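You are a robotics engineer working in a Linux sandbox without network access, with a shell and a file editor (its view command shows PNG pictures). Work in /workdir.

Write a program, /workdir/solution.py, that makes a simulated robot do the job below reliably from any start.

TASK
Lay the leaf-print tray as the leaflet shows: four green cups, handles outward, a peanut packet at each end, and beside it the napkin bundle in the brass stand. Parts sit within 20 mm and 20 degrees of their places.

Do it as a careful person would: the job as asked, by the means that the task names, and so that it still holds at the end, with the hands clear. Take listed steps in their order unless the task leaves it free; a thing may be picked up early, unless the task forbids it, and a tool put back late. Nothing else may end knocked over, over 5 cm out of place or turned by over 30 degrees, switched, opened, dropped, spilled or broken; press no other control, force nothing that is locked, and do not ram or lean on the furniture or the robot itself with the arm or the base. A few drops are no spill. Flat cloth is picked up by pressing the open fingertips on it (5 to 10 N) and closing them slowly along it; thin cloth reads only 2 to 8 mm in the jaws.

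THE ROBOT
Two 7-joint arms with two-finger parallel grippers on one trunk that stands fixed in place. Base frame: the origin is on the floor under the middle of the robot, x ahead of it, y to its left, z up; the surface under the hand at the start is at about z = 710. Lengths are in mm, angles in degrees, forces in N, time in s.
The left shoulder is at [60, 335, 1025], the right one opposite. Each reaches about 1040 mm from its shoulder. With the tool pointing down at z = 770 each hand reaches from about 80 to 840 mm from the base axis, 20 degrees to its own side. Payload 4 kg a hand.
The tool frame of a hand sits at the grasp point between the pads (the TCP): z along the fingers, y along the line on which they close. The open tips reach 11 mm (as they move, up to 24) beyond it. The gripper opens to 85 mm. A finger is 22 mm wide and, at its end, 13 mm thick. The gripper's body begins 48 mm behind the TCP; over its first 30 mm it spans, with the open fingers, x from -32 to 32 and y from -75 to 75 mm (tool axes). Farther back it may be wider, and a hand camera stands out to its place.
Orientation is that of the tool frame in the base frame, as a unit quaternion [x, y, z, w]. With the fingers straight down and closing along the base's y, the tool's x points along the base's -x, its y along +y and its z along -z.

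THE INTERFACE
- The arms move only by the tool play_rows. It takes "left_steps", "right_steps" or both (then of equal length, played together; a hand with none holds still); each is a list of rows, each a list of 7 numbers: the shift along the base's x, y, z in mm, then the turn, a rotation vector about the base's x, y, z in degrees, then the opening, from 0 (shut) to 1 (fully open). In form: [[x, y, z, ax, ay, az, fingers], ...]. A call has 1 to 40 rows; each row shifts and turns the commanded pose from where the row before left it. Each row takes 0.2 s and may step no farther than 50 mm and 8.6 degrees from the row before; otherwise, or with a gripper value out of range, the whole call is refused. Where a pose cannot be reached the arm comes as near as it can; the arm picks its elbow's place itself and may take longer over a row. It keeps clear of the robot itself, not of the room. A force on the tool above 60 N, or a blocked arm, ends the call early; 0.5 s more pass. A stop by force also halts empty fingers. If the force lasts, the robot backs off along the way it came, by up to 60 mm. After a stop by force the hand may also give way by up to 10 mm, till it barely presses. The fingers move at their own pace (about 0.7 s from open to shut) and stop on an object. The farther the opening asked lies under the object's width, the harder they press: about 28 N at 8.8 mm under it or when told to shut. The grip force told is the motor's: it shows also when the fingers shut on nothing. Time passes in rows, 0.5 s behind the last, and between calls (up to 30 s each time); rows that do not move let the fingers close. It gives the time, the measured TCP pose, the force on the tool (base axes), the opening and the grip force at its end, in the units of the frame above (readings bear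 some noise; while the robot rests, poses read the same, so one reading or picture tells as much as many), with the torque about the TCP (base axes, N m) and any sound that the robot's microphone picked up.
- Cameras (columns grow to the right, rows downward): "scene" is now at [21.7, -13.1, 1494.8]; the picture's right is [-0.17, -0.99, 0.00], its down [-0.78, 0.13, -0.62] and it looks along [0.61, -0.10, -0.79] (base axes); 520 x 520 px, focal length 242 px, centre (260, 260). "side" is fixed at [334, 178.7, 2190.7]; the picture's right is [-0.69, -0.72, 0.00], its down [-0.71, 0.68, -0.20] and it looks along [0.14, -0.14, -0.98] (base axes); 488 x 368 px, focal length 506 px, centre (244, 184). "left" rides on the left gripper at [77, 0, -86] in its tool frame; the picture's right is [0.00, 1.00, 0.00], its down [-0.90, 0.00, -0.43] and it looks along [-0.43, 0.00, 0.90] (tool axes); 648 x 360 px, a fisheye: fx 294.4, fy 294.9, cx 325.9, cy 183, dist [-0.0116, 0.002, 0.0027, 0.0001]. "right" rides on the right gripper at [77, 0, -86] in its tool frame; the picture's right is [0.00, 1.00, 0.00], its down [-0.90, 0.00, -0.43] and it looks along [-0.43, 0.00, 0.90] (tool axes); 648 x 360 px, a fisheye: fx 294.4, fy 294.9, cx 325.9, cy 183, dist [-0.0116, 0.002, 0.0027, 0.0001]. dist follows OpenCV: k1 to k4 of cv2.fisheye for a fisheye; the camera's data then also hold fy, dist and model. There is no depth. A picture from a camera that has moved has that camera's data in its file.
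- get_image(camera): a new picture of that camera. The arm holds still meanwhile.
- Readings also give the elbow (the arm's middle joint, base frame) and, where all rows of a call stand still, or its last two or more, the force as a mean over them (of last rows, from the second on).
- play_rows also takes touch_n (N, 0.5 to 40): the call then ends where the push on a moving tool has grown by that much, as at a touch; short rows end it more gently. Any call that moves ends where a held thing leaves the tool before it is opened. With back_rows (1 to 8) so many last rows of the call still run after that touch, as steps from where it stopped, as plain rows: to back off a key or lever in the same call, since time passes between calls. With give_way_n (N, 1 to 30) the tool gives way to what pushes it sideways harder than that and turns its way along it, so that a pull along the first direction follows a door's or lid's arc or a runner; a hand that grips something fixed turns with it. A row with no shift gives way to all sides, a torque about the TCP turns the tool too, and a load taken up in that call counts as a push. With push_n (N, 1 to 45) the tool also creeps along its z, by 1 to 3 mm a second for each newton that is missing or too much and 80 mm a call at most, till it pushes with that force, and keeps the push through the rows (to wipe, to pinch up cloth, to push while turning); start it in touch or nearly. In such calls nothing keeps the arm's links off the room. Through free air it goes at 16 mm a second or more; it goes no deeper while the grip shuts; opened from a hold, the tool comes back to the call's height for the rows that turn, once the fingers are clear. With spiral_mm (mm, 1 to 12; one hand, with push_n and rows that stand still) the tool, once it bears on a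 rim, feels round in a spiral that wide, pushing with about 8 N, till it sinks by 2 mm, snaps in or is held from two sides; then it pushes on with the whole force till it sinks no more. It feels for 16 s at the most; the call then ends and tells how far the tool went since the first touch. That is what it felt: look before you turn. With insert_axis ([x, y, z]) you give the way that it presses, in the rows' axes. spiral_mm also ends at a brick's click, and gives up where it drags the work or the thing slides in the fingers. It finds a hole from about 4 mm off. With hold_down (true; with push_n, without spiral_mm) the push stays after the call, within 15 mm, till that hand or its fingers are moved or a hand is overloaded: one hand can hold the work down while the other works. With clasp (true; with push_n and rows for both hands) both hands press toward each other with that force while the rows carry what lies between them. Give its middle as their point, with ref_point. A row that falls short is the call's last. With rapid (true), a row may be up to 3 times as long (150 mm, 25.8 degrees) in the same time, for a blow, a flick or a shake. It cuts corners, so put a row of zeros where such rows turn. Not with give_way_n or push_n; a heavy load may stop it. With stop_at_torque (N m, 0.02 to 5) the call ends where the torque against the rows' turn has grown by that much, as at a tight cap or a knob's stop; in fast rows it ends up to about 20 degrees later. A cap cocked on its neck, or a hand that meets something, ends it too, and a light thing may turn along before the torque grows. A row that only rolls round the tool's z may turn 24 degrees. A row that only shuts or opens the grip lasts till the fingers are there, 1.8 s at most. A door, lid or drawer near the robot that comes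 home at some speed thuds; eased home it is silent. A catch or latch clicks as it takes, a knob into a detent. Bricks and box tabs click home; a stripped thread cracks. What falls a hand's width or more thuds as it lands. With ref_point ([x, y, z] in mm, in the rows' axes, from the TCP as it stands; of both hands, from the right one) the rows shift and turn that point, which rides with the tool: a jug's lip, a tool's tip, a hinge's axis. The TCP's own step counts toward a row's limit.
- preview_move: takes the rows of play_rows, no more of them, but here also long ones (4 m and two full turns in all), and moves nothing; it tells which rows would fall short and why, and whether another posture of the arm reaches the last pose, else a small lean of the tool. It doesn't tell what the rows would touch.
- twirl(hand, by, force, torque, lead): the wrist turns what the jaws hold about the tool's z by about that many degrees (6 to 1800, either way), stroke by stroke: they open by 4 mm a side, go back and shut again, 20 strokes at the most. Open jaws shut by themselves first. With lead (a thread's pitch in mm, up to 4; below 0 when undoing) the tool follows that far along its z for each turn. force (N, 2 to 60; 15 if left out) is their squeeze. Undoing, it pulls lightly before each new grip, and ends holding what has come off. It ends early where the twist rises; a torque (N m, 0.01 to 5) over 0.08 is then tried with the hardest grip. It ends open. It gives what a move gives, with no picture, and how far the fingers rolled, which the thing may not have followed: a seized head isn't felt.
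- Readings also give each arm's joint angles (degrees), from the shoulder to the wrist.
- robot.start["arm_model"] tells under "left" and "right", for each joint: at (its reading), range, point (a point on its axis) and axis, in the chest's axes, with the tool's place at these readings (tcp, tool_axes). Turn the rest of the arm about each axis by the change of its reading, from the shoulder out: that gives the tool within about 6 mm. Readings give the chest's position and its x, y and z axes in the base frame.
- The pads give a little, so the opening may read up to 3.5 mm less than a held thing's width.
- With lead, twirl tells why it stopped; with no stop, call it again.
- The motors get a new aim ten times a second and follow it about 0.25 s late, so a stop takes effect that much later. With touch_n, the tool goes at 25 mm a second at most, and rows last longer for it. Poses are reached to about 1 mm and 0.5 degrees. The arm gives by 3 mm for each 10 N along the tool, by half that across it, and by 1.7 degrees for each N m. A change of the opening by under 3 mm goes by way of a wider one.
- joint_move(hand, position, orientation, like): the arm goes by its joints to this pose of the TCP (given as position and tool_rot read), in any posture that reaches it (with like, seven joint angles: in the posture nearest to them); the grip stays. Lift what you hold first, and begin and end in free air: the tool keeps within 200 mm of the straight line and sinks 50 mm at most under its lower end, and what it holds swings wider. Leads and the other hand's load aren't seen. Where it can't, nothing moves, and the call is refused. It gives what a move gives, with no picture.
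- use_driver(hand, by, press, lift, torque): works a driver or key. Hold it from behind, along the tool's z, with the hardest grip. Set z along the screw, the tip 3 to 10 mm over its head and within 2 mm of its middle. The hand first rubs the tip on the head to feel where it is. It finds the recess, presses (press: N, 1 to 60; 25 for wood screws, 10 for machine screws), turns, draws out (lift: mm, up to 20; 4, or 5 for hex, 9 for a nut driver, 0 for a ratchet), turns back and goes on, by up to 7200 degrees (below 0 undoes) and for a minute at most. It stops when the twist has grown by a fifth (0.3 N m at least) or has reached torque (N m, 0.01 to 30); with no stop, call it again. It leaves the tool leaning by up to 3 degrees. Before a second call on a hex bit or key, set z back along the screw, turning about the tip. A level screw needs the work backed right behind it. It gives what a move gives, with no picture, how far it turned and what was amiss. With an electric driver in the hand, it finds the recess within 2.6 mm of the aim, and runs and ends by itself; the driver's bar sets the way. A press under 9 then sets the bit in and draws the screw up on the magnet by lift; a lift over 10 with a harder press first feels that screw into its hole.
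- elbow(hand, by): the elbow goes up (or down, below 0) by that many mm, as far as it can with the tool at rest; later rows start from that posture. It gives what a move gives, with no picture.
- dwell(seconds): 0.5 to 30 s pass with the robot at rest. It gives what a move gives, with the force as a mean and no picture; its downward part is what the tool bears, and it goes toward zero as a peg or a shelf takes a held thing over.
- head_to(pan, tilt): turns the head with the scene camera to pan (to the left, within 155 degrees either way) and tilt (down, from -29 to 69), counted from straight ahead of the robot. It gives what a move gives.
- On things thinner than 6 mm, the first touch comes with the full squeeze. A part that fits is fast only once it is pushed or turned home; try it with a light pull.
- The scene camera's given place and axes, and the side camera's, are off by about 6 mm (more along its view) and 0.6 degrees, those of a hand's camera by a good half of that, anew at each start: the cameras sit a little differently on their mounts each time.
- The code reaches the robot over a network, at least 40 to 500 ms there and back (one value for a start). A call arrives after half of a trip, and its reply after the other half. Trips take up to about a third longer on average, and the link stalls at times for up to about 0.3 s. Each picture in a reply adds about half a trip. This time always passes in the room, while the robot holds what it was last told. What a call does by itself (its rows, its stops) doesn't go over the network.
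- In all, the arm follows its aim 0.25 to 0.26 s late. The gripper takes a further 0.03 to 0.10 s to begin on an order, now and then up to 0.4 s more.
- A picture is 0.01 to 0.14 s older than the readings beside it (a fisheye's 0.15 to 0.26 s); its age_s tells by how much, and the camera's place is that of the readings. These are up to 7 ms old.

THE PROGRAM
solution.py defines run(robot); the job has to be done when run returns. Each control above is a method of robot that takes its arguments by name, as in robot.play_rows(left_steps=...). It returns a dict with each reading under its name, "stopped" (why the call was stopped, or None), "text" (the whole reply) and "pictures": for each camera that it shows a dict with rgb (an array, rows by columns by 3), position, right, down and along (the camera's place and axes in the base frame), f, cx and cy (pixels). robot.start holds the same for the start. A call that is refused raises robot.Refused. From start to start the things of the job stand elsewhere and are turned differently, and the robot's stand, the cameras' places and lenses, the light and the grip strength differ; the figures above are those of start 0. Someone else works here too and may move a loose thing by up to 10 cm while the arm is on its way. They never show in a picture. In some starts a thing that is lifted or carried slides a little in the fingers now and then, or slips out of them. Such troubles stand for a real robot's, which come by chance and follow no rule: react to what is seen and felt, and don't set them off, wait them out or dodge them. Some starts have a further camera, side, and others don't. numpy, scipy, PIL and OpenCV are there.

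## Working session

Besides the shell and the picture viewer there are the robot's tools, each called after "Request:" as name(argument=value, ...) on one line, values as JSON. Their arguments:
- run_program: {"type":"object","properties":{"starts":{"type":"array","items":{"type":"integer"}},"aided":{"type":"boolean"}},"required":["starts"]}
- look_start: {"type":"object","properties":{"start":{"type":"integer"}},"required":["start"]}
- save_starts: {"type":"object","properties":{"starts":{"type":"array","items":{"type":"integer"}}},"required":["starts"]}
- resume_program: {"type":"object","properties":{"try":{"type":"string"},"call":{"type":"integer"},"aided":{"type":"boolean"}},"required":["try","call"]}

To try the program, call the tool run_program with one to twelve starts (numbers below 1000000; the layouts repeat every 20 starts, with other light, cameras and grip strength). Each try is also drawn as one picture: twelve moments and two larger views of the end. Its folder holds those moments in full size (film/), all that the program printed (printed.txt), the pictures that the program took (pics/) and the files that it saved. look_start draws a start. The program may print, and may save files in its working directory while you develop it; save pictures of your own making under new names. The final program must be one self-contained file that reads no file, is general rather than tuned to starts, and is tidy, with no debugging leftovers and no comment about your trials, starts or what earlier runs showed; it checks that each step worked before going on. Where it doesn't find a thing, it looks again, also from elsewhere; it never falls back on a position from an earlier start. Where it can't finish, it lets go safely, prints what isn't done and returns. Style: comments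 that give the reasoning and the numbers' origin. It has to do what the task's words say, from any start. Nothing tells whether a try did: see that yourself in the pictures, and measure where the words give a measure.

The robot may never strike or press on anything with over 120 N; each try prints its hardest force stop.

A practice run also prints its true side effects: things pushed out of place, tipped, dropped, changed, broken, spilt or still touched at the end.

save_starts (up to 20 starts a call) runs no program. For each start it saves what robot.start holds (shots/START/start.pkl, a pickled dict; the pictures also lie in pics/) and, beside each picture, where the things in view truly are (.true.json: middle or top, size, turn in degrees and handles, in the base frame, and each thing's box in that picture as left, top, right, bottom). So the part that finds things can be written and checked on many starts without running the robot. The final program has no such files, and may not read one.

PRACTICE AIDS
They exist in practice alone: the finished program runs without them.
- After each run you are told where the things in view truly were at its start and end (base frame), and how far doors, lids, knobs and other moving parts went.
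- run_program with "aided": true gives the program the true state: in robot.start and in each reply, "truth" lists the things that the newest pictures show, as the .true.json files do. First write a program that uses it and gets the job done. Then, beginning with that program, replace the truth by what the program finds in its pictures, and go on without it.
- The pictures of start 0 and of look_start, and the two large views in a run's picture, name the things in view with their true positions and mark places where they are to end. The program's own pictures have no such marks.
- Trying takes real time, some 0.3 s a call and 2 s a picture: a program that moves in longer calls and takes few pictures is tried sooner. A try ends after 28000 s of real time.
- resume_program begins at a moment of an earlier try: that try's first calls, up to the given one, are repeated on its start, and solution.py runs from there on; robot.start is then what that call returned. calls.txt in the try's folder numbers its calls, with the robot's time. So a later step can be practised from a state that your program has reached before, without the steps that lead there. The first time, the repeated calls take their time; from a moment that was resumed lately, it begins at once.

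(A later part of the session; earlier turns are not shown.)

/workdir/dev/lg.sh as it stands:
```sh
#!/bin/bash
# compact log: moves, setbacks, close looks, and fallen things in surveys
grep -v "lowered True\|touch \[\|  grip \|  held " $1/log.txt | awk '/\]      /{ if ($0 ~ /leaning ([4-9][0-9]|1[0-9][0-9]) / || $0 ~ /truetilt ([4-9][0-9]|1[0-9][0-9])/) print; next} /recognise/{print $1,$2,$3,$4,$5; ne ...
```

```bash
cd /workdir && for s in 102 116; do echo == $s; bash dev/lg.sh runs/021_start$s; done
```

```text
== 102
[57 p7] recognise True 7s
[57 p7] MOVE cup at (439, -87, 718) t 48 l 0 -> [ 491.2 -276.5 749.9] yaw 39 tip 88 | right pitch 50 cost 3.4 room [36.6 19.1] 0s
[76 p8] close cup at (439, -87, 718) t 48 l 0 q0.99 err [ 2.1 0.5 -0.5] yaw 0 truetilt 0
[115 p10] close cup at (497, -298, 750) t 53 l 88 q0.54 err [ 9.7 -1.6 11. ] yaw -32 truetilt 85
[115 p10] MOVE cup at (589, -111, 718) t -103 l 0 -> [779.4 -20.6 755.1] yaw 142 tip 88 | right pitch 33 cost 6.2 room [4.3 2.8] 0s
[154 p11] close cup at (589, -111, 718) t -103 l 0 q0.97 err [ 1.1 -1.2 -0.5] yaw 1 truetilt 0
[188 p13] close cup at (779, -25, 755) t 141 l 88 q0.45 err [-10.1 -8.2 15.1] yaw 23 truetilt 84
[188 p13] SABOTAGE DONE
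[222 p19] recognise True 8s
[222 p19] cup at (490, -297, 737) t 81 l 89 q0.65 err [2.5 1.2 2.4] yaw -4 truetilt 85
[222 p19] cup at (789, -14, 737) t -4 l 81 q0.54 err [ 8.3 -10.9 14.8] yaw -122 truetilt 84
[291 p25] recognise True 13s
[291 p25] cup at (490, -298, 736) t 79 l 87 q0.66 err [2.6 1. 2.2] yaw -6 truetilt 85
[291 p25] cup at (789, -13, 737) t 50 l 82 q0.57 err [ 4.5 -2.5 15. ] yaw -68 truetilt 84
[291 p25] MOVE cup at (789, -13, 737) t 50 l 82 -> [ 567.7 -124.1 718.8] yaw 20 tip 0 | right pitch 67 cost 0.0 room [33. 41.4] 4s
[318 p26] close cup at (789, -13, 737) t 44 l 82 q0.42 err [ 5. -3.4 15.4] yaw -74 truetilt 84
[347 p28] close cup at (571, -127, 718) t 128 l 0 q0.69 err [ 0.2 -0.2 -0.5] yaw 5 truetilt 0
[347 p28] MOVE cup at (490, -298, 736) t 79 l 87 -> [ 493.6 -146.9 752.1] yaw 176 tip 86 | right pitch 25 cost 1.0 room [21.8 24.9] 1s
[358 p29] close cup at (490, -298, 736) t 79 l 87 q0.55 err [2.6 1. 2.2] yaw -6 truetilt 85
[394 p31] close cup at (497, -144, 752) t 176 l 86 q0.62 err [ 2.9 -0.2 9.7] yaw -32 truetilt 84
[394 p31] MOVE cup at (497, -144, 752) t 176 l 86 -> [ 477.9 -119.7 718.8] yaw 80 tip 0 | left pitch 14 cost 4.4 room [10.9 6.1] 0s
[436 p36] close cup at (493, -141, 752) t 175 l 86 q0.55 err [-1.2 2.6 9.7] yaw -33 truetilt 84
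[465 p38] close cup at (490, -117, 718) t 77 l 0 q0.90 err [ 1.6 1.4 -0.5] yaw -4 truetilt 0
[465 p38] MOVE cup at (621, -237, 716) t -50 l 14 -> [848.6 -26. 714. ] yaw 4 tip 0 | right pitch 34 cost 0.3 room [26.9 99. ] 2s
[488 p39] close cup at (621, -237, 716) t -50 l 14 q0.85 err [ 1.5 -1.2 0.3] yaw 1 truetilt 15
[520 p41] close cup at (849, -26, 714) t 1 l 0 q0.80 err [ 3.6 0.2 -0.5] yaw -4 truetilt 0
[520 p41] MOVE cup at (451, -242, 718) t 73 l 0 -> [ 854.5 -103.8 714. ] yaw 4 tip 0 | right pitch 42 cost 1.5 room [58.1 9.6] 1s
[536 p42] close cup at (451, -242, 718) t 73 l 0 q0.97 err [ 1.6 -0. -0.5] yaw -1 truetilt 0
[568 p44] close cup at (854, -104, 714) t 4 l 0 q0.71 err [ 0.4 -1. -0.5] yaw 0 truetilt 0
[568 p44] MOVE cup at (571, -127, 718) t 128 l 0 -> [764.8 -32.3 714. ] yaw -176 tip 0 | right pitch 24 cost 0.1 room [17.3 32.8] 1s
[582 p45] close cup at (571, -127, 718) t 125 l 0 q0.97 err [ 0.6 0.1 -0.5] yaw 2 truetilt 0
[609 p47] close cup at (765, -32, 714) t -173 l 0 q0.72 err [ 1.9 1.4 -0.5] yaw 4 truetilt 0
[609 p47] MOVE cup at (490, -117, 718) t 77 l 0 -> [ 770.7 -110.1 714. ] yaw -176 tip 0 | right pitch 24 cost 0.9 room [18.9 11.5] 0s
[619 p48] close cup at (490, -117, 718) t 83 l 0 q0.97 err [ 0.5 1.5 -0.5] yaw 2 truetilt 0
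[647 p50] close cup at (769, -114, 714) t -176 l 0 q0.70 err [ 0.7 -1.3 -0.5] yaw 3 truetilt 0
[673 p55] recognise True 4s
== 116
[56 p7] recognise True 7s
[56 p7] MOVE cup at (524, -351, 713) t 106 l 12 -> [ 600.7 -333.6 749.9] yaw -162 tip 88 | right pitch 23 cost 1.8 room [99. 20.6] 0s
[76 p8] close cup at (524, -351, 713) t 103 l 12 q0.84 err [ 0.6 -0.4 -1.2] yaw -1 truetilt 13
[105 p10] close cup at (594, -354, 750) t -163 l 88 q0.48 err [ -4.8 -15.7 9.9] yaw 31 truetilt 92
[105 p10] MOVE cup at (530, -174, 715) t 119 l 15 -> [ 864.2 -185.8 757.8] yaw 180 tip 88 | right pitch 20 cost 2.1 room [45.9 11.1] 0s
[119 p11] close cup at (530, -174, 715) t 113 l 15 q0.96 err [ 0.5 -0.5 -0.9] yaw -1 truetilt 15
[153 p13] close cup at (867, -202, 758) t -178 l 88 q0.34 err [ -8.9 -14.2 12.8] yaw 35 truetilt 85
[153 p13] SABOTAGE DONE
[187 p19] recognise True 9s
[187 p19] cup at (597, -341, 742) t -157 l 89 q0.71 err [-0.8 -3.5 0.5] yaw 37 truetilt 92
[187 p19] cup at (878, -192, 739) t 148 l 83 q0.51 err [-1.2 -0.9 2. ] yaw 1 truetilt 85
[253 p25] recognise True 18s
[253 p25] cup at (597, -340, 743) t -158 l 89 q0.69 err [-1. -2.5 2.1] yaw 36 truetilt 92
[253 p25] cup at (879, -192, 738) t 148 l 83 q0.50 err [-1. -0.2 1.1] yaw 1 truetilt 85
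[253 p25] MOVE cup at (597, -340, 743) t -158 l 89 -> [ 588.4 -215.8 717.7] yaw -120 tip 0 | right pitch 48 cost 1.0 room [33. 16.2] 5s
[288 p26] close cup at (597, -340, 743) t -161 l 89 q0.70 err [-1.3 -2.4 2.5] yaw 33 truetilt 92
[316 p28] close cup at (589, -219, 718) t -124 l 0 q0.97 err [-0.6 -1.6 -0.5] yaw -0 truetilt 0
[316 p28] MOVE cup at (589, -219, 718) t -124 l 0 -> [953.6 -82.4 714. ] yaw 1 tip 0 | right pitch 50 cost 4.1 room [ 6.6 28.3] 3s
[328 p29] close cup at (589, -219, 718) t -124 l 0 q0.97 err [-0.6 -1.6 -0.5] yaw -0 truetilt 0
[362 p31] close cup at (954, -82, 714) t -2 l 0 q0.76 err [ 1.6 0.2 -0.5] yaw -3 truetilt 0
[362 p31] MOVE cup at (713, -304, 718) t 163 l 0 -> [ 603.4 -215.8 717.7] yaw 40 tip 0 | right pitch 0 cost 6.0 room [23.6 37.4] 23s
[393 p32] close cup at (713, -304, 718) t 166 l 0 q0.83 err [-0.7 -2. -0.5] yaw 5 truetilt 0
[420 p34] close cup at (603, -216, 718) t 37 l 0 q0.81 err [ 1.4 1.2 -0.5] yaw 2 truetilt 0
[420 p34] MOVE cup at (603, -216, 718) t 37 l 0 -> [ 954.4 -160.4 714. ] yaw 1 tip 0 | right pitch 50 cost 4.0 room [61.8 2. ] 3s
[437 p35] close cup at (603, -216, 718) t 31 l 0 q0.96 err [ 2. 0.4 -0.5] yaw -4 truetilt 0
[468 p37] close cup at (954, -160, 714) t 4 l 0 q0.70 err [ 2.4 -0.8 -0.5] yaw -1 truetilt 0
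[468 p37] MOVE cup at (734, -195, 715) t -137 l 16 -> [869.6 -83.3 714. ] yaw -179 tip 0 | right pitch 29 cost 0.4 room [21. 28.4] 4s
[481 p38] close cup at (734, -195, 715) t -137 l 16 q0.69 err [-0.3 -1.8 -1.7] yaw 0 truetilt 16
[511 p40] close cup at (870, -83, 714) t -179 l 0 q0.79 err [-2.4 0.6 -0.5] yaw 3 truetilt 0
[511 p40] MOVE cup at (879, -192, 738) t 148 l 83 -> [ 619.1 -158.6 752.1] yaw -176 tip 86 | right pitch 47 cost 1.6 room [12.2 11.1] 5s
[530 p41] close cup at (876, -195, 738) t 148 l 83 q0.53 err [-3. -3.3 1. ] yaw 1 truetilt 85
[537 p41] failed pick q0.46
[539 p41] SETBACK no hold of the cup
[567 p46] recognise True 6s
[567 p46] cup at (876, -197, 740) t 151 l 83 q0.52 err [-1.7 -1.6 2.6] yaw 1 truetilt 85
[594 p49] recognise True 11s
[594 p49] cup at (877, -197, 740) t 152 l 83 q0.54 err [-1.7 -1.4 2.1] yaw 2 truetilt 85
[594 p49] MOVE cup at (877, -197, 740) t 152 l 83 -> [ 619. -173.6 752.1] yaw -176 tip 86 | right pitch 48 cost 3.5 room [21.8 23.6] 4s
[619 p50] close cup at (877, -197, 740) t 158 l 83 q0.50 err [-1.7 -1.6 1.1] yaw 8 truetilt 85
[648 p52] close cup at (610, -170, 752) t -173 l 86 q0.57 err [-5.9 1. 9.7] yaw 34 truetilt 84
[648 p52] MOVE cup at (610, -170, 752) t -173 l 86 -> [ 678.3 -185.8 717.8] yaw -80 tip 0 | right pitch 54 cost 0.6 room [26.9 23.3] 1s
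[660 p53] close cup at (608, -178, 752) t -173 l 86 q0.37 err [-7.6 -6.3 9.6] yaw 34 truetilt 84
[687 p55] close cup at (689, -188, 718) t -83 l 0 q0.96 err [-0.9 -1.9 -0.5] yaw -1 truetilt 0
[687 p55] MOVE cup at (689, -188, 718) t -83 l 0 -> [ 870. -161.8 714. ] yaw -180 tip 0 | right pitch 33 cost 3.1 room [88.6 2.6] 0s
[701 p56] close cup at (689, -188, 718) t -80 l 0 q0.97 err [-0.4 -1.8 -0.5] yaw 2 truetilt 0
[728 p58] close cup at (873, -164, 714) t -179 l 0 q0.76 err [-1.1 -2.2 -0.5] yaw 1 truetilt 0
[752 p63] recognise True 5s
[752 p63] MOVE cup at (869, -72, 721) t -178 l 13 -> [870.4 -83.7 714. ] yaw -180 tip 0 | right pitch 33 cost 4.7 room [3.6 4.5] 11s
[775 p64] close cup at (869, -72, 721) t -178 l 13 q0.71 err [-2.9 4.1 5.8] yaw 4 truetilt 0
[798 p66] close cup at (875, -90, 714) t -180 l 0 q0.75 err [-0.6 -1.2 -0.5] yaw 0 truetilt 0
[820 p71] recognise True 4s
```

```bash
cd /workdir && cat src/*.py dev/wrap.py > solution.py; cp solution.py tmp/sol_022_dev.py
```

```text
(no output)
```

Request:
run_program(starts=[200,201,202,203,204,205,206,207,208,209])

```text
start 200: the program ran to its end; ended at 576 s after 250 calls; force stops 0; side effects: none; picture: runs/022_start200/film.png
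truly, at the start (base frame, mm): green cup middle [574.0, -223.0, 750.0], turned 170.0 degrees; green cup middle [522.0, -380.0, 750.0], turned 36.0 degrees; green cup middle [406.0, -209.0, 750.0], turned -31.0 degrees; green cup middle [402.0, -393.0, 749.0], turned 31.0 degrees; peanut packet middle [451.0, 132.0, 728.0], turned 147.0 degrees; peanut packet middle [475.0, 23.0, 728.0], turned -92.0 degrees; brass napkin stand middle [475.0, -47.0, 752.0], turned 0.0 degrees; napkin bundle middle [475.0, -105.0, 770.0], turned 0.0 degrees; teaspoon middle [700.0, -525.0, 717.0], turned 5.0 degrees; teaspoon middle [705.0, -575.0, 717.0], turned -4.0 degrees; snack board middle [475.0, -120.0, 727.0], turned -90.0 degrees; placemat middle [757.0, -175.0, 710.0]; leaf-print serving tray middle [762.0, -172.0, 719.0], turned -89.0 degrees; coaster middle [790.0, -680.0, 713.0], turned -80.0 degrees
truly, at the end (base frame, mm): green cup middle [709.0, -134.0, 746.0], turned -180.0 degrees; green cup middle [814.0, -130.0, 746.0], turned 2.0 degrees; green cup middle [713.0, -210.0, 746.0], turned -177.0 degrees; green cup middle [815.0, -211.0, 746.0], turned 0.0 degrees; peanut packet middle [763.0, -55.0, 724.0], turned -89.0 degrees; peanut packet middle [766.0, -287.0, 724.0], turned -89.0 degrees; brass napkin stand middle [772.0, -435.0, 744.0], turned 1.0 degrees; napkin bundle middle [772.0, -434.0, 766.0], turned 1.0 degrees; paper napkin middle [677.0, 611.0, 742.0]; paper napkin middle [682.0, 602.0, 743.0]; paper napkin middle [681.0, 614.0, 743.0]; zip bag middle [690.0, 613.0, 739.0]; snack packet middle [712.0, 527.0, 743.0], turned 89.0 degrees; napkin holder middle [672.0, 654.0, 727.0], turned 39.0 degrees; snack packet middle [712.0, 526.0,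 724.0], turned 90.0 degrees
The tray is laid.
clock 576.4 pics 56

start 201: the program ran to its end; ended at 538 s after 232 calls; force stops 0; side effects: none; picture: runs/022_start201/film.png
truly, at the start (base frame, mm): green cup middle [464.0, -227.0, 750.0], turned -133.0 degrees; green cup middle [476.0, -374.0, 750.0], turned 49.0 degrees; green cup middle [365.0, -265.0, 750.0], turned 74.0 degrees; green cup middle [326.0, -382.0, 747.0], turned -87.0 degrees; peanut packet middle [396.0, 134.0, 728.0], turned 120.0 degrees; peanut packet middle [451.0, 27.0, 728.0], turned -94.0 degrees; brass napkin stand middle [449.0, -43.0, 752.0], turned -2.0 degrees; napkin bundle middle [446.0, -100.0, 770.0], turned -2.0 degrees; teaspoon middle [650.0, -525.0, 717.0], turned 5.0 degrees; teaspoon middle [655.0, -575.0, 717.0], turned -4.0 degrees; snack board middle [446.0, -115.0, 727.0], turned -92.0 degrees; leaflet middle [821.0, 224.0, 830.0], turned -91.0 degrees; placemat middle [707.0, -175.0, 710.0]; leaf-print serving tray middle [712.0, -172.0, 720.0], turned -89.0 degrees
truly, at the end (base frame, mm): green cup middle [766.0, -208.0, 746.0], turned 1.0 degrees; green cup middle [763.0, -132.0, 746.0], turned 1.0 degrees; green cup middle [658.0, -130.0, 746.0], turned -179.0 degrees; green cup middle [659.0, -212.0, 746.0], turned 178.0 degrees; peanut packet middle [709.0, -56.0, 724.0], turned -89.0 degrees; peanut packet middle [719.0, -286.0, 724.0], turned -89.0 degrees; brass napkin stand middle [720.0, -435.0, 744.0], turned 1.0 degrees; napkin bundle middle [720.0, -435.0, 766.0], turned 1.0 degrees; paper napkin middle [627.0, 611.0, 742.0]; paper napkin middle [632.0, 602.0, 743.0]; paper napkin middle [631.0, 614.0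, 743.0]; zip bag middle [640.0, 613.0, 739.0]; snack packet middle [662.0, 527.0, 743.0], turned 89.0 degrees; napkin holder middle [622.0, 654.0, 727.0], turned 39.0 degrees; snack packet middle [662.0, 526.0, 724.0], turned 90.0 degrees; teaspoon middle [650.0, -525.0, 717.0], turned 5.0 degrees
The tray is laid.
clock 538.2 pics 52

start 202: the program ran to its end; ended at 535 s after 250 calls; force stops 0; side effects: none; picture: runs/022_start202/film.png
truly, at the start (base frame, mm): green cup middle [586.0, -120.0, 750.0], turned -104.0 degrees; green cup middle [633.0, -245.0, 745.0], turned -51.0 degrees; green cup middle [444.0, -80.0, 750.0], turned 48.0 degrees; green cup middle [452.0, -233.0, 750.0], turned 74.0 degrees; peanut packet middle [580.0, 261.0, 724.0], turned -19.0 degrees; peanut packet middle [534.0, 126.0, 728.0], turned -95.0 degrees; brass napkin stand middle [530.0, 56.0, 752.0], turned -3.0 degrees; napkin bundle middle [527.0, -2.0, 770.0], turned -3.0 degrees; snack board middle [527.0, -17.0, 727.0], turned -93.0 degrees; placemat middle [807.0, -75.0, 710.0]; leaf-print serving tray middle [812.0, -72.0, 719.0], turned -89.0 degrees; teaspoon middle [750.0, -425.0, 717.0], turned 5.0 degrees
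truly, at the end (base frame, mm): green cup middle [764.0, -31.0, 746.0], turned -179.0 degrees; green cup middle [866.0, -31.0, 746.0], turned 1.0 degrees; green cup middle [870.0, -107.0, 746.0], turned -2.0 degrees; green cup middle [762.0, -112.0, 746.0], turned -180.0 degrees; peanut packet middle [815.0, 46.0, 724.0], turned -88.0 degrees; peanut packet middle [820.0, -184.0, 724.0], turned -89.0 degrees; brass napkin stand middle [824.0, -334.0, 744.0], turned 1.0 degrees; napkin bundle middle [822.0, -333.0, 766.0], turned 2.0 degrees
The tray is laid.
clock 534.8 pics 56

start 203: the program ran to its end; ended at 537 s after 236 calls; force stops 0; side effects: none; picture: runs/022_start203/film.png
truly, at the start (base frame, mm): green cup middle [626.0, -181.0, 750.0], turned 33.0 degrees; green cup middle [573.0, -406.0, 744.0], turned -119.0 degrees; green cup middle [458.0, -222.0, 750.0], turned 178.0 degrees; green cup middle [453.0, -355.0, 750.0], turned -138.0 degrees; peanut packet middle [525.0, 107.0, 728.0], turned -87.0 degrees; peanut packet middle [525.0, 23.0, 728.0], turned -92.0 degrees; brass napkin stand middle [525.0, -47.0, 752.0], turned 0.0 degrees; napkin bundle middle [525.0, -105.0, 770.0], turned 0.0 degrees; snack board middle [525.0, -120.0, 727.0], turned -90.0 degrees; placemat middle [808.0, -175.0, 710.0]; leaf-print serving tray middle [812.0, -172.0, 719.0], turned -88.0 degrees; teaspoon middle [750.0, -525.0, 717.0], turned 5.0 degrees; leaflet middle [894.0, 228.0, 830.0], turned -91.0 degrees; teaspoon middle [755.0, -575.0, 717.0], turned -4.0 degrees
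truly, at the end (base frame, mm): green cup middle [866.0, -207.0, 746.0], turned 4.0 degrees; green cup middle [865.0, -129.0, 746.0], turned 3.0 degrees; green cup middle [763.0, -132.0, 746.0], turned -179.0 degrees; green cup middle [761.0, -210.0, 746.0], turned 177.0 degrees; peanut packet middle [819.0, -285.0, 724.0], turned -88.0 degrees; peanut packet middle [814.0, -55.0, 724.0], turned -90.0 degrees; brass napkin stand middle [822.0, -435.0, 744.0], turned 1.0 degrees; napkin bundle middle [822.0, -434.0, 766.0], turned 2.0 degrees
The tray is laid.
clock 537.3 pics 52

start 204: the program ran to its end; ended at 560 s after 236 calls; force stops 0; side effects: none; picture: runs/022_start204/film.png
truly, at the start (base frame, mm): green cup middle [580.0, -253.0, 747.0], turned 87.0 degrees; green cup middle [564.0, -381.0, 750.0], turned 17.0 degrees; green cup middle [400.0, -247.0, 750.0], turned 81.0 degrees; green cup middle [360.0, -386.0, 746.0], turned -98.0 degrees; peanut packet middle [454.0, 72.0, 727.0], turned 35.0 degrees; peanut packet middle [465.0, -53.0, 728.0], turned -90.0 degrees; brass napkin stand middle [467.0, -123.0, 752.0], turned 2.0 degrees; napkin bundle middle [468.0, -181.0, 770.0], turned 2.0 degrees; teaspoon middle [700.0, -575.0, 717.0], turned 5.0 degrees; teaspoon middle [705.0, -625.0, 717.0], turned -4.0 degrees; snack board middle [469.0, -196.0, 727.0], turned -88.0 degrees
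truly, at the end (base frame, mm): green cup middle [815.0, -181.0, 746.0], turned 3.0 degrees; green cup middle [817.0, -259.0, 746.0], turned 4.0 degrees; green cup middle [710.0, -184.0, 746.0], turned 180.0 degrees; green cup middle [711.0, -261.0, 746.0], turned 179.0 degrees; peanut packet middle [769.0, -337.0, 724.0], turned -89.0 degrees; peanut packet middle [764.0, -107.0, 724.0], turned -89.0 degrees; brass napkin stand middle [771.0, -486.0, 744.0], turned 1.0 degrees; napkin bundle middle [773.0, -484.0, 766.0], turned 1.0 degrees; paper napkin middle [677.0, 561.0, 742.0]; paper napkin middle [682.0, 552.0, 743.0]; paper napkin middle [681.0, 564.0, 743.0]; zip bag middle [690.0, 563.0, 739.0]; napkin holder middle [672.0, 604.0, 727.0], turned 39.0 degrees; snack packet middle [712.0, 477.0, 743.0], turned 89.0 degrees; snack packet middle [712.0, 476.0, 724.0], turned 90.0 degrees
The tray is laid.
clock 559.5 pics 52

start 205: the program ran to its end; ended at 913 s after 344 calls; force stops 0; side effects: none; picture: runs/022_start205/film.png
truly, at the start (base frame, mm): green cup middle [710.0, -105.0, 750.0], turned 113.0 degrees; green cup middle [707.0, -275.0, 750.0], turned -74.0 degrees; green cup middle [511.0, -92.0, 746.0], turned -95.0 degrees; green cup middle [558.0, -278.0, 749.0], turned 135.0 degrees; peanut packet middle [653.0, 254.0, 728.0], turned 85.0 degrees; peanut packet middle [625.0, 136.0, 728.0], turned -92.0 degrees; brass napkin stand middle [625.0, 66.0, 752.0], turned 0.0 degrees; napkin bundle middle [624.0, 8.0, 770.0], turned 0.0 degrees; snack board middle [624.0, -7.0, 727.0], turned -90.0 degrees; teaspoon middle [850.0, -425.0, 717.0], turned 5.0 degrees; leaflet middle [980.0, 322.0, 830.0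], turned -90.0 degrees
truly, at the end (base frame, mm): green cup middle [968.0, -109.0, 746.0], turned 1.0 degrees; green cup middle [964.0, -30.0, 746.0], turned 1.0 degrees; green cup middle [863.0, -112.0, 746.0], turned -176.0 degrees; green cup middle [861.0, -31.0, 746.0], turned 178.0 degrees; peanut packet middle [920.0, 44.0, 724.0], turned -87.0 degrees; peanut packet middle [923.0, -186.0, 724.0], turned -89.0 degrees; brass napkin stand middle [924.0, -336.0, 744.0], turned 2.0 degrees; napkin bundle middle [926.0, -335.0, 766.0], turned 1.0 degrees
The tray is laid.
clock 912.9 pics 82

start 206: the program ran to its end; ended at 736 s after 297 calls; force stops 0; side effects: none; picture: runs/022_start206/film.png
truly, at the start (base frame, mm): green cup middle [671.0, -177.0, 750.0], turned 118.0 degrees; green cup middle [634.0, -367.0, 744.0], turned -108.0 degrees; green cup middle [565.0, -125.0, 750.0], turned 177.0 degrees; green cup middle [520.0, -279.0, 750.0], turned -151.0 degrees; peanut packet middle [608.0, 179.0, 728.0], turned 31.0 degrees; peanut packet middle [617.0, 68.0, 728.0], turned -95.0 degrees; brass napkin stand middle [613.0, -2.0, 752.0], turned -3.0 degrees; napkin bundle middle [611.0, -60.0, 770.0], turned -3.0 degrees; snack board middle [610.0, -75.0, 727.0], turned -93.0 degrees; placemat middle [908.0, -124.0, 710.0]; leaf-print serving tray middle [912.0, -122.0, 720.0], turned -88.0 degrees
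truly, at the end (base frame, mm): green cup middle [860.0, -83.0, 746.0], turned -179.0 degrees; green cup middle [976.0, -80.0, 746.0], turned 3.0 degrees; green cup middle [863.0, -160.0, 746.0], turned 179.0 degrees; green cup middle [968.0, -158.0, 746.0], turned 1.0 degrees; peanut packet middle [917.0, -9.0, 724.0], turned -86.0 degrees; peanut packet middle [917.0, -235.0, 724.0], turned -83.0 degrees; brass napkin stand middle [925.0, -387.0, 744.0], turned 2.0 degrees; napkin bundle middle [923.0, -387.0, 766.0], turned 2.0 degrees
The tray is laid.
clock 735.5 pics 69

start 207: the program ran to its end; ended at 687 s after 268 calls; force stops 0; side effects: none; picture: runs/022_start207/film.png
truly, at the start (base frame, mm): green cup middle [541.0, -277.0, 750.0], turned -139.0 degrees; green cup middle [553.0, -389.0, 750.0], turned -99.0 degrees; green cup middle [362.0, -221.0, 747.0], turned 67.0 degrees; green cup middle [391.0, -374.0, 750.0], turned -85.0 degrees; peanut packet middle [499.0, 147.0, 727.0], turned 46.0 degrees; peanut packet middle [466.0, 37.0, 728.0], turned 86.0 degrees; brass napkin stand middle [443.0, -48.0, 752.0], turned 12.0 degrees; napkin bundle middle [470.0, -108.0, 770.0], turned 1.0 degrees; snack board middle [470.0, -123.0, 727.0], turned -89.0 degrees; teaspoon middle [700.0, -525.0, 717.0], turned 5.0 degrees; leaflet middle [813.0, 228.0, 830.0], turned -92.0 degrees; teaspoon middle [705.0, -575.0, 717.0], turned -4.0 degrees
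truly, at the end (base frame, mm): green cup middle [818.0, -206.0, 746.0], turned 3.0 degrees; green cup middle [810.0, -128.0, 746.0], turned 8.0 degrees; green cup middle [709.0, -131.0, 746.0], turned -175.0 degrees; green cup middle [712.0, -210.0, 746.0], turned -177.0 degrees; peanut packet middle [761.0, -55.0, 724.0], turned -89.0 degrees; peanut packet middle [773.0, -284.0, 724.0], turned -89.0 degrees; brass napkin stand middle [770.0, -435.0, 744.0], turned 2.0 degrees; napkin bundle middle [771.0, -436.0, 766.0], turned 2.0 degrees; paper napkin middle [682.0, 602.0, 743.0]; paper napkin middle [681.0, 614.0, 743.0]; zip bag middle [690.0, 613.0, 739.0]; snack packet middle [711.0, 527.0, 743.0], turned 89.0 degrees; napkin holder middle [671.0, 654.0, 727.0], turned 39.0 degrees; snack packet middle [711.0, 526.0, 724.0], turned 90.0 degrees
The tray is laid.
clock 686.4 pics 59

start 208: the program ran to its end; ended at 688 s after 276 calls; force stops 0; side effects: none; picture: runs/022_start208/film.png
truly, at the start (base frame, mm): green cup middle [639.0, -136.0, 750.0], turned 130.0 degrees; green cup middle [672.0, -256.0, 748.0], turned 171.0 degrees; green cup middle [464.0, -132.0, 748.0], turned -52.0 degrees; green cup middle [490.0, -321.0, 747.0], turned 153.0 degrees; peanut packet middle [577.0, 200.0, 728.0], turned -103.0 degrees; peanut packet middle [571.0, 102.0, 728.0], turned -93.0 degrees; brass napkin stand middle [570.0, 32.0, 752.0], turned -1.0 degrees; napkin bundle middle [570.0, -26.0, 770.0], turned -1.0 degrees; snack board middle [569.0, -41.0, 727.0], turned -91.0 degrees; placemat middle [858.0, -124.0, 710.0]; leaf-print serving tray middle [862.0, -122.0, 720.0], turned -88.0 degrees; teaspoon middle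 [800.0, -475.0, 717.0], turned 5.0 degrees
truly, at the end (base frame, mm): green cup middle [918.0, -158.0, 746.0], turned -1.0 degrees; green cup middle [811.0, -83.0, 746.0], turned -180.0 degrees; green cup middle [915.0, -79.0, 746.0], turned 5.0 degrees; green cup middle [811.0, -161.0, 746.0], turned 179.0 degrees; peanut packet middle [873.0, -234.0, 724.0], turned -89.0 degrees; peanut packet middle [863.0, -5.0, 724.0], turned -88.0 degrees; brass napkin stand middle [872.0, -385.0, 744.0], turned 1.0 degrees; napkin bundle middle [871.0, -384.0, 766.0], turned 1.0 degrees
Looking again: no hold of the packet
The tray is laid.
clock 688.2 pics 61

start 209: the program ran to its end; ended at 531 s after 236 calls; force stops 0; side effects: none; picture: runs/022_start209/film.png
truly, at the start (base frame, mm): green cup middle [481.0, -142.0, 750.0], turned 125.0 degrees; green cup middle [450.0, -296.0, 746.0], turned -12.0 degrees; green cup middle [337.0, -92.0, 750.0], turned 31.0 degrees; green cup middle [352.0, -255.0, 750.0], turned 102.0 degrees; peanut packet middle [507.0, 246.0, 728.0], turned -58.0 degrees; peanut packet middle [411.0, 132.0, 728.0], turned -93.0 degrees; brass napkin stand middle [410.0, 62.0, 752.0], turned -1.0 degrees; napkin bundle middle [408.0, 4.0, 770.0], turned -1.0 degrees; leaflet middle [780.0, 322.0, 830.0], turned -90.0 degrees; snack board middle [408.0, -11.0, 727.0], turned -91.0 degrees; teaspoon middle [650.0, -425.0, 717.0], turned 5.0 degrees; placemat middle [708.0, -74.0, 710.0]; leaf-print serving tray middle [712.0, -72.0, 720.0], turned -88.0 degrees; teaspoon middle [655.0, -475.0, 717.0], turned -4.0 degrees; snack packet middle [661.0, 627.0, 743.0], turned 89.0 degrees; snack packet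 middle [661.0, 626.0, 724.0], turned 90.0 degrees
truly, at the end (base frame, mm): green cup middle [765.0, -28.0, 746.0], turned 3.0 degrees; green cup middle [662.0, -111.0, 746.0], turned -175.0 degrees; green cup middle [662.0, -32.0, 746.0], turned -176.0 degrees; green cup middle [766.0, -108.0, 746.0], turned 0.0 degrees; peanut packet middle [713.0, 45.0, 724.0], turned -86.0 degrees; peanut packet middle [720.0, -185.0, 724.0], turned -88.0 degrees; brass napkin stand middle [720.0, -334.0, 744.0], turned 2.0 degrees; napkin bundle middle [721.0, -333.0, 766.0], turned 1.0 degrees; snack packet middle [661.0, 627.0, 743.0], turned 89.0 degrees; paper napkin middle [632.0, 702.0, 743.0]; paper napkin middle [630.0, 706.0, 741.0]; paper napkin middle [627.0, 711.0, 742.0]; paper napkin middle [631.0, 714.0, 743.0]; snack packet middle [661.0, 626.0, 724.0], turned 90.0 degrees; teaspoon middle [655.0, -475.0, 717.0], turned -4.0 degrees; zip bag middle [640.0, 713.0, 739.0]
The tray is laid.
clock 530.9 pics 52
```

```bash
cd /workdir && grep -v "lowered True\|touch \[" runs/022_start206/log.txt | cut -c1-190 | sed 's/  */ /g' | head -130
```

```text
[58 p7] recognise True 9s {'right': array([ 0.2, -2. , 1.4, -0.1, -0.2, 0.2])}
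[58 p7] tray at (912, -121, 709), turned 1, leaning 0 q0.46 
[58 p7] board at (610, -76, 710), turned -3, leaning 0 q0.78 
[58 p7] bundle at (611, -61, 718), turned -3, leaning 0 q0.71 
[58 p7] cup at (574, -127, 718), turned 175, leaning 0 q0.68 
[58 p7] cup at (675, -186, 718), turned 118, leaning 0 q0.67 
[58 p7] cup at (637, -353, 715), turned -107, leaning 13 q0.66 
[58 p7] cup at (528, -276, 718), turned -151, leaning 0 q0.56 
[58 p7] stand at (613, -4, 718), turned -2, leaning 0 q0.49 
[58 p7] packet at (608, 177, 718), turned 121, leaning 0 q0.58 
[58 p7] packet at (615, 66, 718), turned -4, leaning 0 q0.53 
[58 p7] MOVE cup at (637, -353, 715), turned -107, leaning 13 -> [953.5 -81.2 714. ] yaw 1 tip 0 | right pitch 46 tcp [ 3.8 0. 56.6] cost 1.8 room [38.6 99. ] 2s
[80 p8] close cup at (637, -353, 715), turned -107, leaning 13 q0.82 
[87 p8] grip 57.1 [ 0.5 -0.2 0.9] [-0.02, -0.02, 0.01]
[94 p9] held cup at (885, -137, 765), turned -21, leaning 3 
[107 p10] close cup at (963, -80, 714), turned 4, leaning 0 q0.62 
[107 p10] MOVE cup at (528, -276, 718), turned -151, leaning 0 -> [ 954.9 -159.2 714. ] yaw 1 tip 0 | right pitch 58 tcp [-2.1 -2.1 60.8] cost 4.1 room [10.8 14.7] 1s
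[124 p11] close cup at (528, -276, 718), turned -151, leaning 0 q0.92 
[132 p11] grip 58.3 [ 0.8 -0.3 1.6] [0.0, 0.0, 0.0]
[144 p12] held cup at (866, -161, 755), turned -24, leaning 0 
[158 p13] close cup at (955, -159, 714), turned 1, leaning 0 q0.47 
[158 p13] MOVE cup at (675, -186, 718), turned 118, leaning 0 -> [869.5 -82.8 714. ] yaw -179 tip 0 | right pitch 33 tcp [-2.4 -0.6 55.2] cost 0.5 room [17.1 35.1] 1s
[172 p14] close cup at (675, -186, 718), turned 118, leaning 0 q0.94 
[179 p14] grip 58.7 [ 0.5 -0.2 0.7] [0.01, -0.04, 0.04]
[185 p15] held cup at (790, -125, 755), turned 155, leaning 0 
[199 p16] close cup at (870, -83, 714), turned -176, leaning 0 q0.55 
[199 p16] MOVE cup at (574, -127, 718), turned 175, leaning 0 -> [ 870.9 -160.8 714. ] yaw -179 tip 0 | right pitch 50 tcp [ 1.9 1.9 61.2] cost 1.6 room [13.7 9.2] 0s
[210 p17] close cup at (574, -127, 718), turned 178, leaning 0 q0.90 
[218 p17] grip 58.1 [-0.2 -0.2 -0.5] [0.03, -0.01, 0.01]
[223 p18] held cup at (782, -151, 755), turned -180, leaning 0 
[238 p19] close cup at (871, -161, 714), turned -179, leaning 0 q0.69 
[267 p24] recognise False 7s {'right': array([ 0.2, -2. , 1.4, -0.1, -0.2, 0.2])}
[267 p24] tray at (916, -123, 711), turned 2, leaning 0 q0.48 
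[267 p24] board at (610, -76, 710), turned -3, leaning 0 q0.82 
[267 p24] bundle at (611, -61, 718), turned -3, leaning 0 q0.70 
[267 p24] cup at (872, -161, 714), turned -180, leaning 0 q0.50 
[267 p24] cup at (966, -81, 716), turned 5, leaning 0 q0.41 
[267 p24] cup at (958, -159, 714), turned -0, leaning 0 q0.37 
[267 p24] stand at (613, -4, 718), turned -2, leaning 0 q0.51 
[267 p24] packet at (608, 177, 718), turned 121, leaning 0 q0.59 
[267 p24] packet at (615, 66, 718), turned -4, leaning 0 q0.53 
[299 p29] recognise True 13s {'right': array([ 0.2, -2. , 1.4, -0.1, -0.2, 0.2])}
[299 p29] tray at (916, -123, 711), turned 2, leaning 0 q0.49 
[299 p29] board at (610, -76, 710), turned -3, leaning 0 q0.82 
[299 p29] bundle at (611, -61, 718), turned -3, leaning 0 q0.67 
[299 p29] cup at (872, -161, 714), turned -180, leaning 0 q0.50 
[299 p29] cup at (966, -81, 716), turned 4, leaning 0 q0.44 
[299 p29] cup at (869, -84, 714), turned -179, leaning 0 q0.43 
[299 p29] cup at (958, -159, 714), turned -0, leaning 0 q0.39 
[299 p29] stand at (613, -4, 718), turned -2, leaning 0 q0.48 
[299 p29] packet at (608, 177, 718), turned 121, leaning 0 q0.55 
[299 p29] packet at (615, 66, 718), turned -4, leaning 0 q0.53 
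[299 p29] MOVE stand at (613, -4, 718), turned -2, leaning 0 -> [ 923.6 -386.9 710. ] yaw 2 tip 0 | right pitch 33 tcp [-1.8 10.8 70.8] cost 1.4 room [18.1 99. ] 0s
[324 p30] close stand at (613, -4, 718), turned -2, leaning 0 q0.54 
[333 p30] grip 2.1 [ 0.2 -0.8 -0.2] [0.08, 0.16, -0.02]
[349 p31] held stand at (834, -390, 805), turned 1, leaning 0 
[366 p32] close stand at (924, -387, 710), turned 2, leaning 0 q0.64 
[391 p37] recognise True 7s {'right': array([ 0.2, -2. , 1.4, -0.1, -0.2, 0.2])}
[391 p37] tray at (916, -123, 710), turned 2, leaning 0 q0.45 
[391 p37] board at (610, -76, 710), turned -3, leaning 0 q0.85 
[391 p37] bundle at (611, -61, 718), turned -3, leaning 0 q0.67 
[391 p37] cup at (871, -161, 714), turned 179, leaning 0 q0.52 
[391 p37] cup at (869, -84, 714), turned -179, leaning 0 q0.42 
[391 p37] cup at (966, -81, 716), turned 5, leaning 0 q0.42 
[391 p37] cup at (958, -159, 714), turned -0, leaning 0 q0.41 
[391 p37] stand at (924, -387, 710), turned 2, leaning 0 q0.57 
[391 p37] packet at (608, 177, 718), turned 121, leaning 0 q0.59 
[391 p37] packet at (615, 66, 718), turned -4, leaning 0 q0.56 
[391 p37] MOVE bundle at (611, -61, 718), turned -3, leaning 0 -> [ 923.6 -386.9 713. ] yaw 2 tip 0 | right pitch 50 tcp [ 2.7 0. 102.7] cost 1.0 room [99. 13.6] 0s
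[408 p38] close bundle at (611, -61, 718), turned -3, leaning 0 q0.84 
[416 p38] grip 15.2 [-0.2 -0.1 -0.6] [-0.04, 0.01, 0.0]
[425 p39] held bundle at (861, -322, 815), turned 1, leaning 0 
[425 p39] close stand at (924, -387, 710), turned 2, leaning 0 q0.63 
[443 p40] close bundle at (924, -387, 713), turned 2, leaning 0 q0.65 
[468 p45] recognise False 5s {'right': array([ 0.2, -2. , 1.4, -0.1, -0.2, 0.2])}
[468 p45] tray at (916, -123, 711), turned 2, leaning 0 q0.46 
[468 p45] board at (610, -76, 710), turned -3, leaning 0 q0.85 
[468 p45] bundle at (924, -387, 713), turned 2, leaning 0 q0.39 
[468 p45] cup at (871, -161, 714), turned 179, leaning 0 q0.47 
[468 p45] cup at (966, -81, 716), turned 5, leaning 0 q0.40 
[468 p45] cup at (958, -159, 714), turned -0, leaning 0 q0.40 
[468 p45] stand at (924, -387, 710), turned 2, leaning 0 q0.57 
[468 p45] packet at (608, 177, 718), turned 121, leaning 0 q0.59 
[468 p45] packet at (615, 66, 718), turned -4, leaning 0 q0.58 
[499 p50] recognise True 11s {'right': array([ 0.2, -2. , 1.4, -0.1, -0.2, 0.2])}
[499 p50] tray at (916, -123, 711), turned 2, leaning 0 q0.48 
[499 p50] board at (610, -76, 710), turned -3, leaning 0 q0.83 
[499 p50] bundle at (924, -387, 713), turned 2, leaning 0 q0.39 
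[499 p50] cup at (872, -161, 714), turned -180, leaning 0 q0.49 
[499 p50] cup at (966, -81, 716), turned 4, leaning 0 q0.44 
[499 p50] cup at (869, -85, 714), turned -177, leaning 0 q0.43 
[499 p50] cup at (958, -159, 714), turned -0, leaning 0 q0.40 
[499 p50] stand at (924, -387, 710), turned 2, leaning 0 q0.57 
[499 p50] packet at (615, 66, 718), turned -4, leaning 0 q0.56 
[499 p50] packet at (608, 177, 718), turned 121, leaning 0 q0.56 
[499 p50] MOVE packet at (615, 66, 718), turned -4, leaning 0 -> [ 919.2 -237. 733.7] yaw 2 tip 21 | right pitch 33 tcp [-37.8 0. 25.5] cost 3.6 room [10. 8.4] 6s
[525 p51] close packet at (615, 66, 718), turned -4, leaning 0 q0.52 
[533 p51] grip 55.7 [-0.8 -0.3 0.1] [0.05, -0.01, 0.03]
[545 p52] held packet at (829, -240, 765), turned 1, leaning 18 
[559 p53] close packet at (916, -236, 714), turned 6, leaning 0 q0.66 
[559 p53] MOVE packet at (608, 177, 718), turned 121, leaning 0 -> [662.3 86.7 717.6] yaw 60 tip 0 | left pitch 0 tcp [ 0. 0. 22.8] cost 7.8 room [10. 8.5] 18s
[621 p58] close packet at (608, 177, 718), turned 121, leaning 0 q0.59 
[629 p58] grip 56.0 [ 0. -0.3 -0.1] [0.03, -0.01, -0.02]
[634 p59] held packet at (616, 164, 755), turned 112, leaning 0 
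[648 p60] close packet at (662, 87, 718), turned 60, leaning 0 q0.51 
[648 p60] MOVE packet at (662, 87, 718), turned 60, leaning 0 -> [912.7 -9.1 728. ] yaw 2 tip 15 | left pitch 50 tcp [15.5 0. 24. ] cost 4.0 room [10. 9.8] 1s
[666 p61] close packet at (662, 87, 718), turned 60, leaning 0 q0.59 
[674 p61] grip 56.5 [-0.2 -0.4 0.4] [0.03, 0.01, -0.01]
[680 p62] held packet at (831, 21, 765), turned 21, leaning 10 
[694 p63] close packet at (916, -10, 714), turned 4, leaning 0 q0.65 
[726 p68] recognise True 6s {'right': array([ 0.2, -2. , 1.4, -0.1, -0.2, 0.2]), 'left': array([-0.8, -0.6, 0.1, -0.1, -0.1, -0. ])}
[726 p68] tray at (916, -123, 711), turned 2, leaning 0 q0.46 
[726 p68] board at (610, -76, 710), turned -3, leaning 0 q0.86 
[726 p68] bundle at (924, -387, 713), turned 2, leaning 0 q0.39 
[726 p68] cup at (872, -162, 714), turned -180, leaning 0 q0.52 
[726 p68] cup at (869, -84, 714), turned -179, leaning 0 q0.46 
[726 p68] cup at (958, -159, 714), turned -0, leaning 0 q0.38 
[726 p68] cup at (966, -81, 716), turned 5, leaning 0 q0.38 
[726 p68] stand at (924, -387, 710), turned 2, leaning 0 q0.58 
[726 p68] packet at (916, -236, 714), turned 6, leaning 0 q0.63 
[726 p68] packet at (916, -10, 714), turned 4, leaning 0 q0.61 
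```

```bash
cd /workdir && bash dev/lg.sh runs/022_start205 | grep -v close
```

```text
[61 p7] recognise True 10s
[61 p7] MOVE cup at (705, -267, 718) t -73 l 0 -> [953.9 -31.9 714. ] yaw 1 tip 0 | right pitch 58 cost 2.1 room [18.7 81.2] 2s
[113 p10] MOVE cup at (714, -115, 718) t 112 l 0 -> [ 669.7 -113.4 717.9] yaw -20 tip 0 | right pitch 12 cost 4.3 room [74.2 37.3] 11s
[173 p13] MOVE cup at (670, -113, 718) t -17 l 0 -> [ 955.3 -109.9 714. ] yaw 1 tip 0 | right pitch 58 cost 2.3 room [34.8 9.1] 1s
[216 p16] MOVE cup at (564, -276, 716) t 135 l 17 -> [869.9 -33.4 714. ] yaw -179 tip 0 | right pitch 43 cost 1.0 room [78.8 19. ] 1s
[267 p19] MOVE cup at (520, -83, 715) t -97 l 14 -> [ 871.3 -111.4 714. ] yaw -179 tip 0 | right pitch 35 cost 1.6 room [51. 9.6] 0s
[340 p27] recognise False 6s
[375 p32] recognise True 11s
[375 p32] MOVE stand at (625, 64, 718) t 0 l 0 -> [ 924.9 -335.2 710. ] yaw 1 tip 0 | right pitch 33 cost 1.2 room [18.6 99. ] 0s
[471 p40] recognise False 5s
[504 p45] recognise True 8s
[504 p45] MOVE bundle at (625, 7, 718) t -0 l 0 -> [ 924.9 -335.2 713. ] yaw 1 tip 0 | right pitch 42 cost 0.6 room [99. 11.8] 0s
[589 p53] recognise False 5s
[623 p58] recognise True 15s
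[623 p58] MOVE packet at (624, 134, 718) t -2 l 0 -> [ 922. -185.1 728. ] yaw 1 tip 15 | right pitch 33 cost 2.5 room [10. 10.2] 8s
[691 p61] MOVE packet at (655, 252, 718) t 175 l 0 -> [655.4 126.7 717.8] yaw 60 tip 0 | left pitch 0 cost 7.6 room [10. 9.2] 15s
[782 p68] MOVE packet at (655, 127, 718) t 60 l 0 -> [917.7 42.9 728. ] yaw 1 tip 15 | left pitch 42 cost 4.1 room [10. 8.8] 1s
[865 p76] recognise False 7s
[900 p81] recognise True 9s
```

```bash
cd /workdir && for d in runs/022_start*; do echo -n "$d: "; grep "     tray at" $d/log.txt | sed 's/.*tray at //; s/, leaning 0//; s/, turned//' | tr '\n' ' '; echo; done; for d in runs/022_start*; do echo -n "$d: "; grep "recognise" $d/log.txt | awk '{printf "%s ", $4}'; echo; done
```

```text
runs/022_start200: (763, -170, 710) 1 q0.47  (764, -171, 711) 2 q0.45  (764, -171, 711) 1 q0.45  (764, -171, 710) 2 q0.45  (764, -171, 711) 1 q0.46  
runs/022_start201: (710, -171, 710) 1 q0.50  (712, -171, 712) 1 q0.50  (712, -171, 712) 1 q0.51  (712, -171, 712) 1 q0.52  (712, -171, 712) 1 q0.50  
runs/022_start202: (813, -71, 711) 1 q0.46  (818, -69, 712) 1 q0.48  (818, -69, 713) 1 q0.47  (818, -69, 712) 1 q0.47  (818, -69, 712) 1 q0.48  
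runs/022_start203: (811, -171, 711) 1 q0.50  (814, -170, 712) 1 q0.50  (814, -170, 712) 1 q0.50  (814, -170, 712) 1 q0.50  (814, -170, 712) 1 q0.50  
runs/022_start204: (761, -222, 710) 1 q0.49  (765, -221, 711) 1 q0.50  (765, -221, 711) 1 q0.49  (765, -221, 711) 1 q0.49  (765, -222, 711) 1 q0.48  
runs/022_start205: (913, -72, 711) 1 q0.49  (920, -71, 712) 1 q0.51  (920, -71, 712) 1 q0.52  (920, -71, 712) 1 q0.50  (920, -71, 712) 1 q0.51  (920, -71, 712) 1 q0.50  (920, -71, 712) 1 q0.52  (920, -71, 712) 1 q0.49  (920, -71, 712) 1 q0.51  
runs/022_start206: (912, -121, 709) 1 q0.46  (916, -123, 711) 2 q0.48  (916, -123, 711) 2 q0.49  (916, -123, 710) 2 q0.45  (916, -123, 711) 2 q0.46  (916, -123, 711) 2 q0.48  (916, -123, 711) 2 q0.46  
runs/022_start207: (762, -170, 711) 1 q0.50  (763, -170, 712) 2 q0.52  (764, -170, 712) 2 q0.52  (764, -170, 712) 2 q0.51  (764, -169, 712) 1 q0.51  
runs/022_start208: (862, -121, 710) 1 q0.46  (866, -121, 711) 1 q0.45  (866, -121, 711) 1 q0.45  (866, -121, 711) 1 q0.45  (866, -121, 711) 1 q0.46  (865, -121, 711) 1 q0.45  
runs/022_start209: (712, -70, 710) 1 q0.51  (714, -69, 712) 1 q0.51  (714, -69, 712) 1 q0.51  (714, -69, 712) 1 q0.50  (714, -69, 712) 1 q0.51  
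runs/022_start200: True True True True True 
runs/022_start201: True True True True True 
runs/022_start202: True True True True True 
runs/022_start203: True True True True True 
runs/022_start204: True True True True True 
runs/022_start205: True False True False True False True False True 
runs/022_start206: True False True True False True True 
runs/022_start207: True True True True True 
runs/022_start208: True True True True True True 
runs/022_start209: True True True True True 
```

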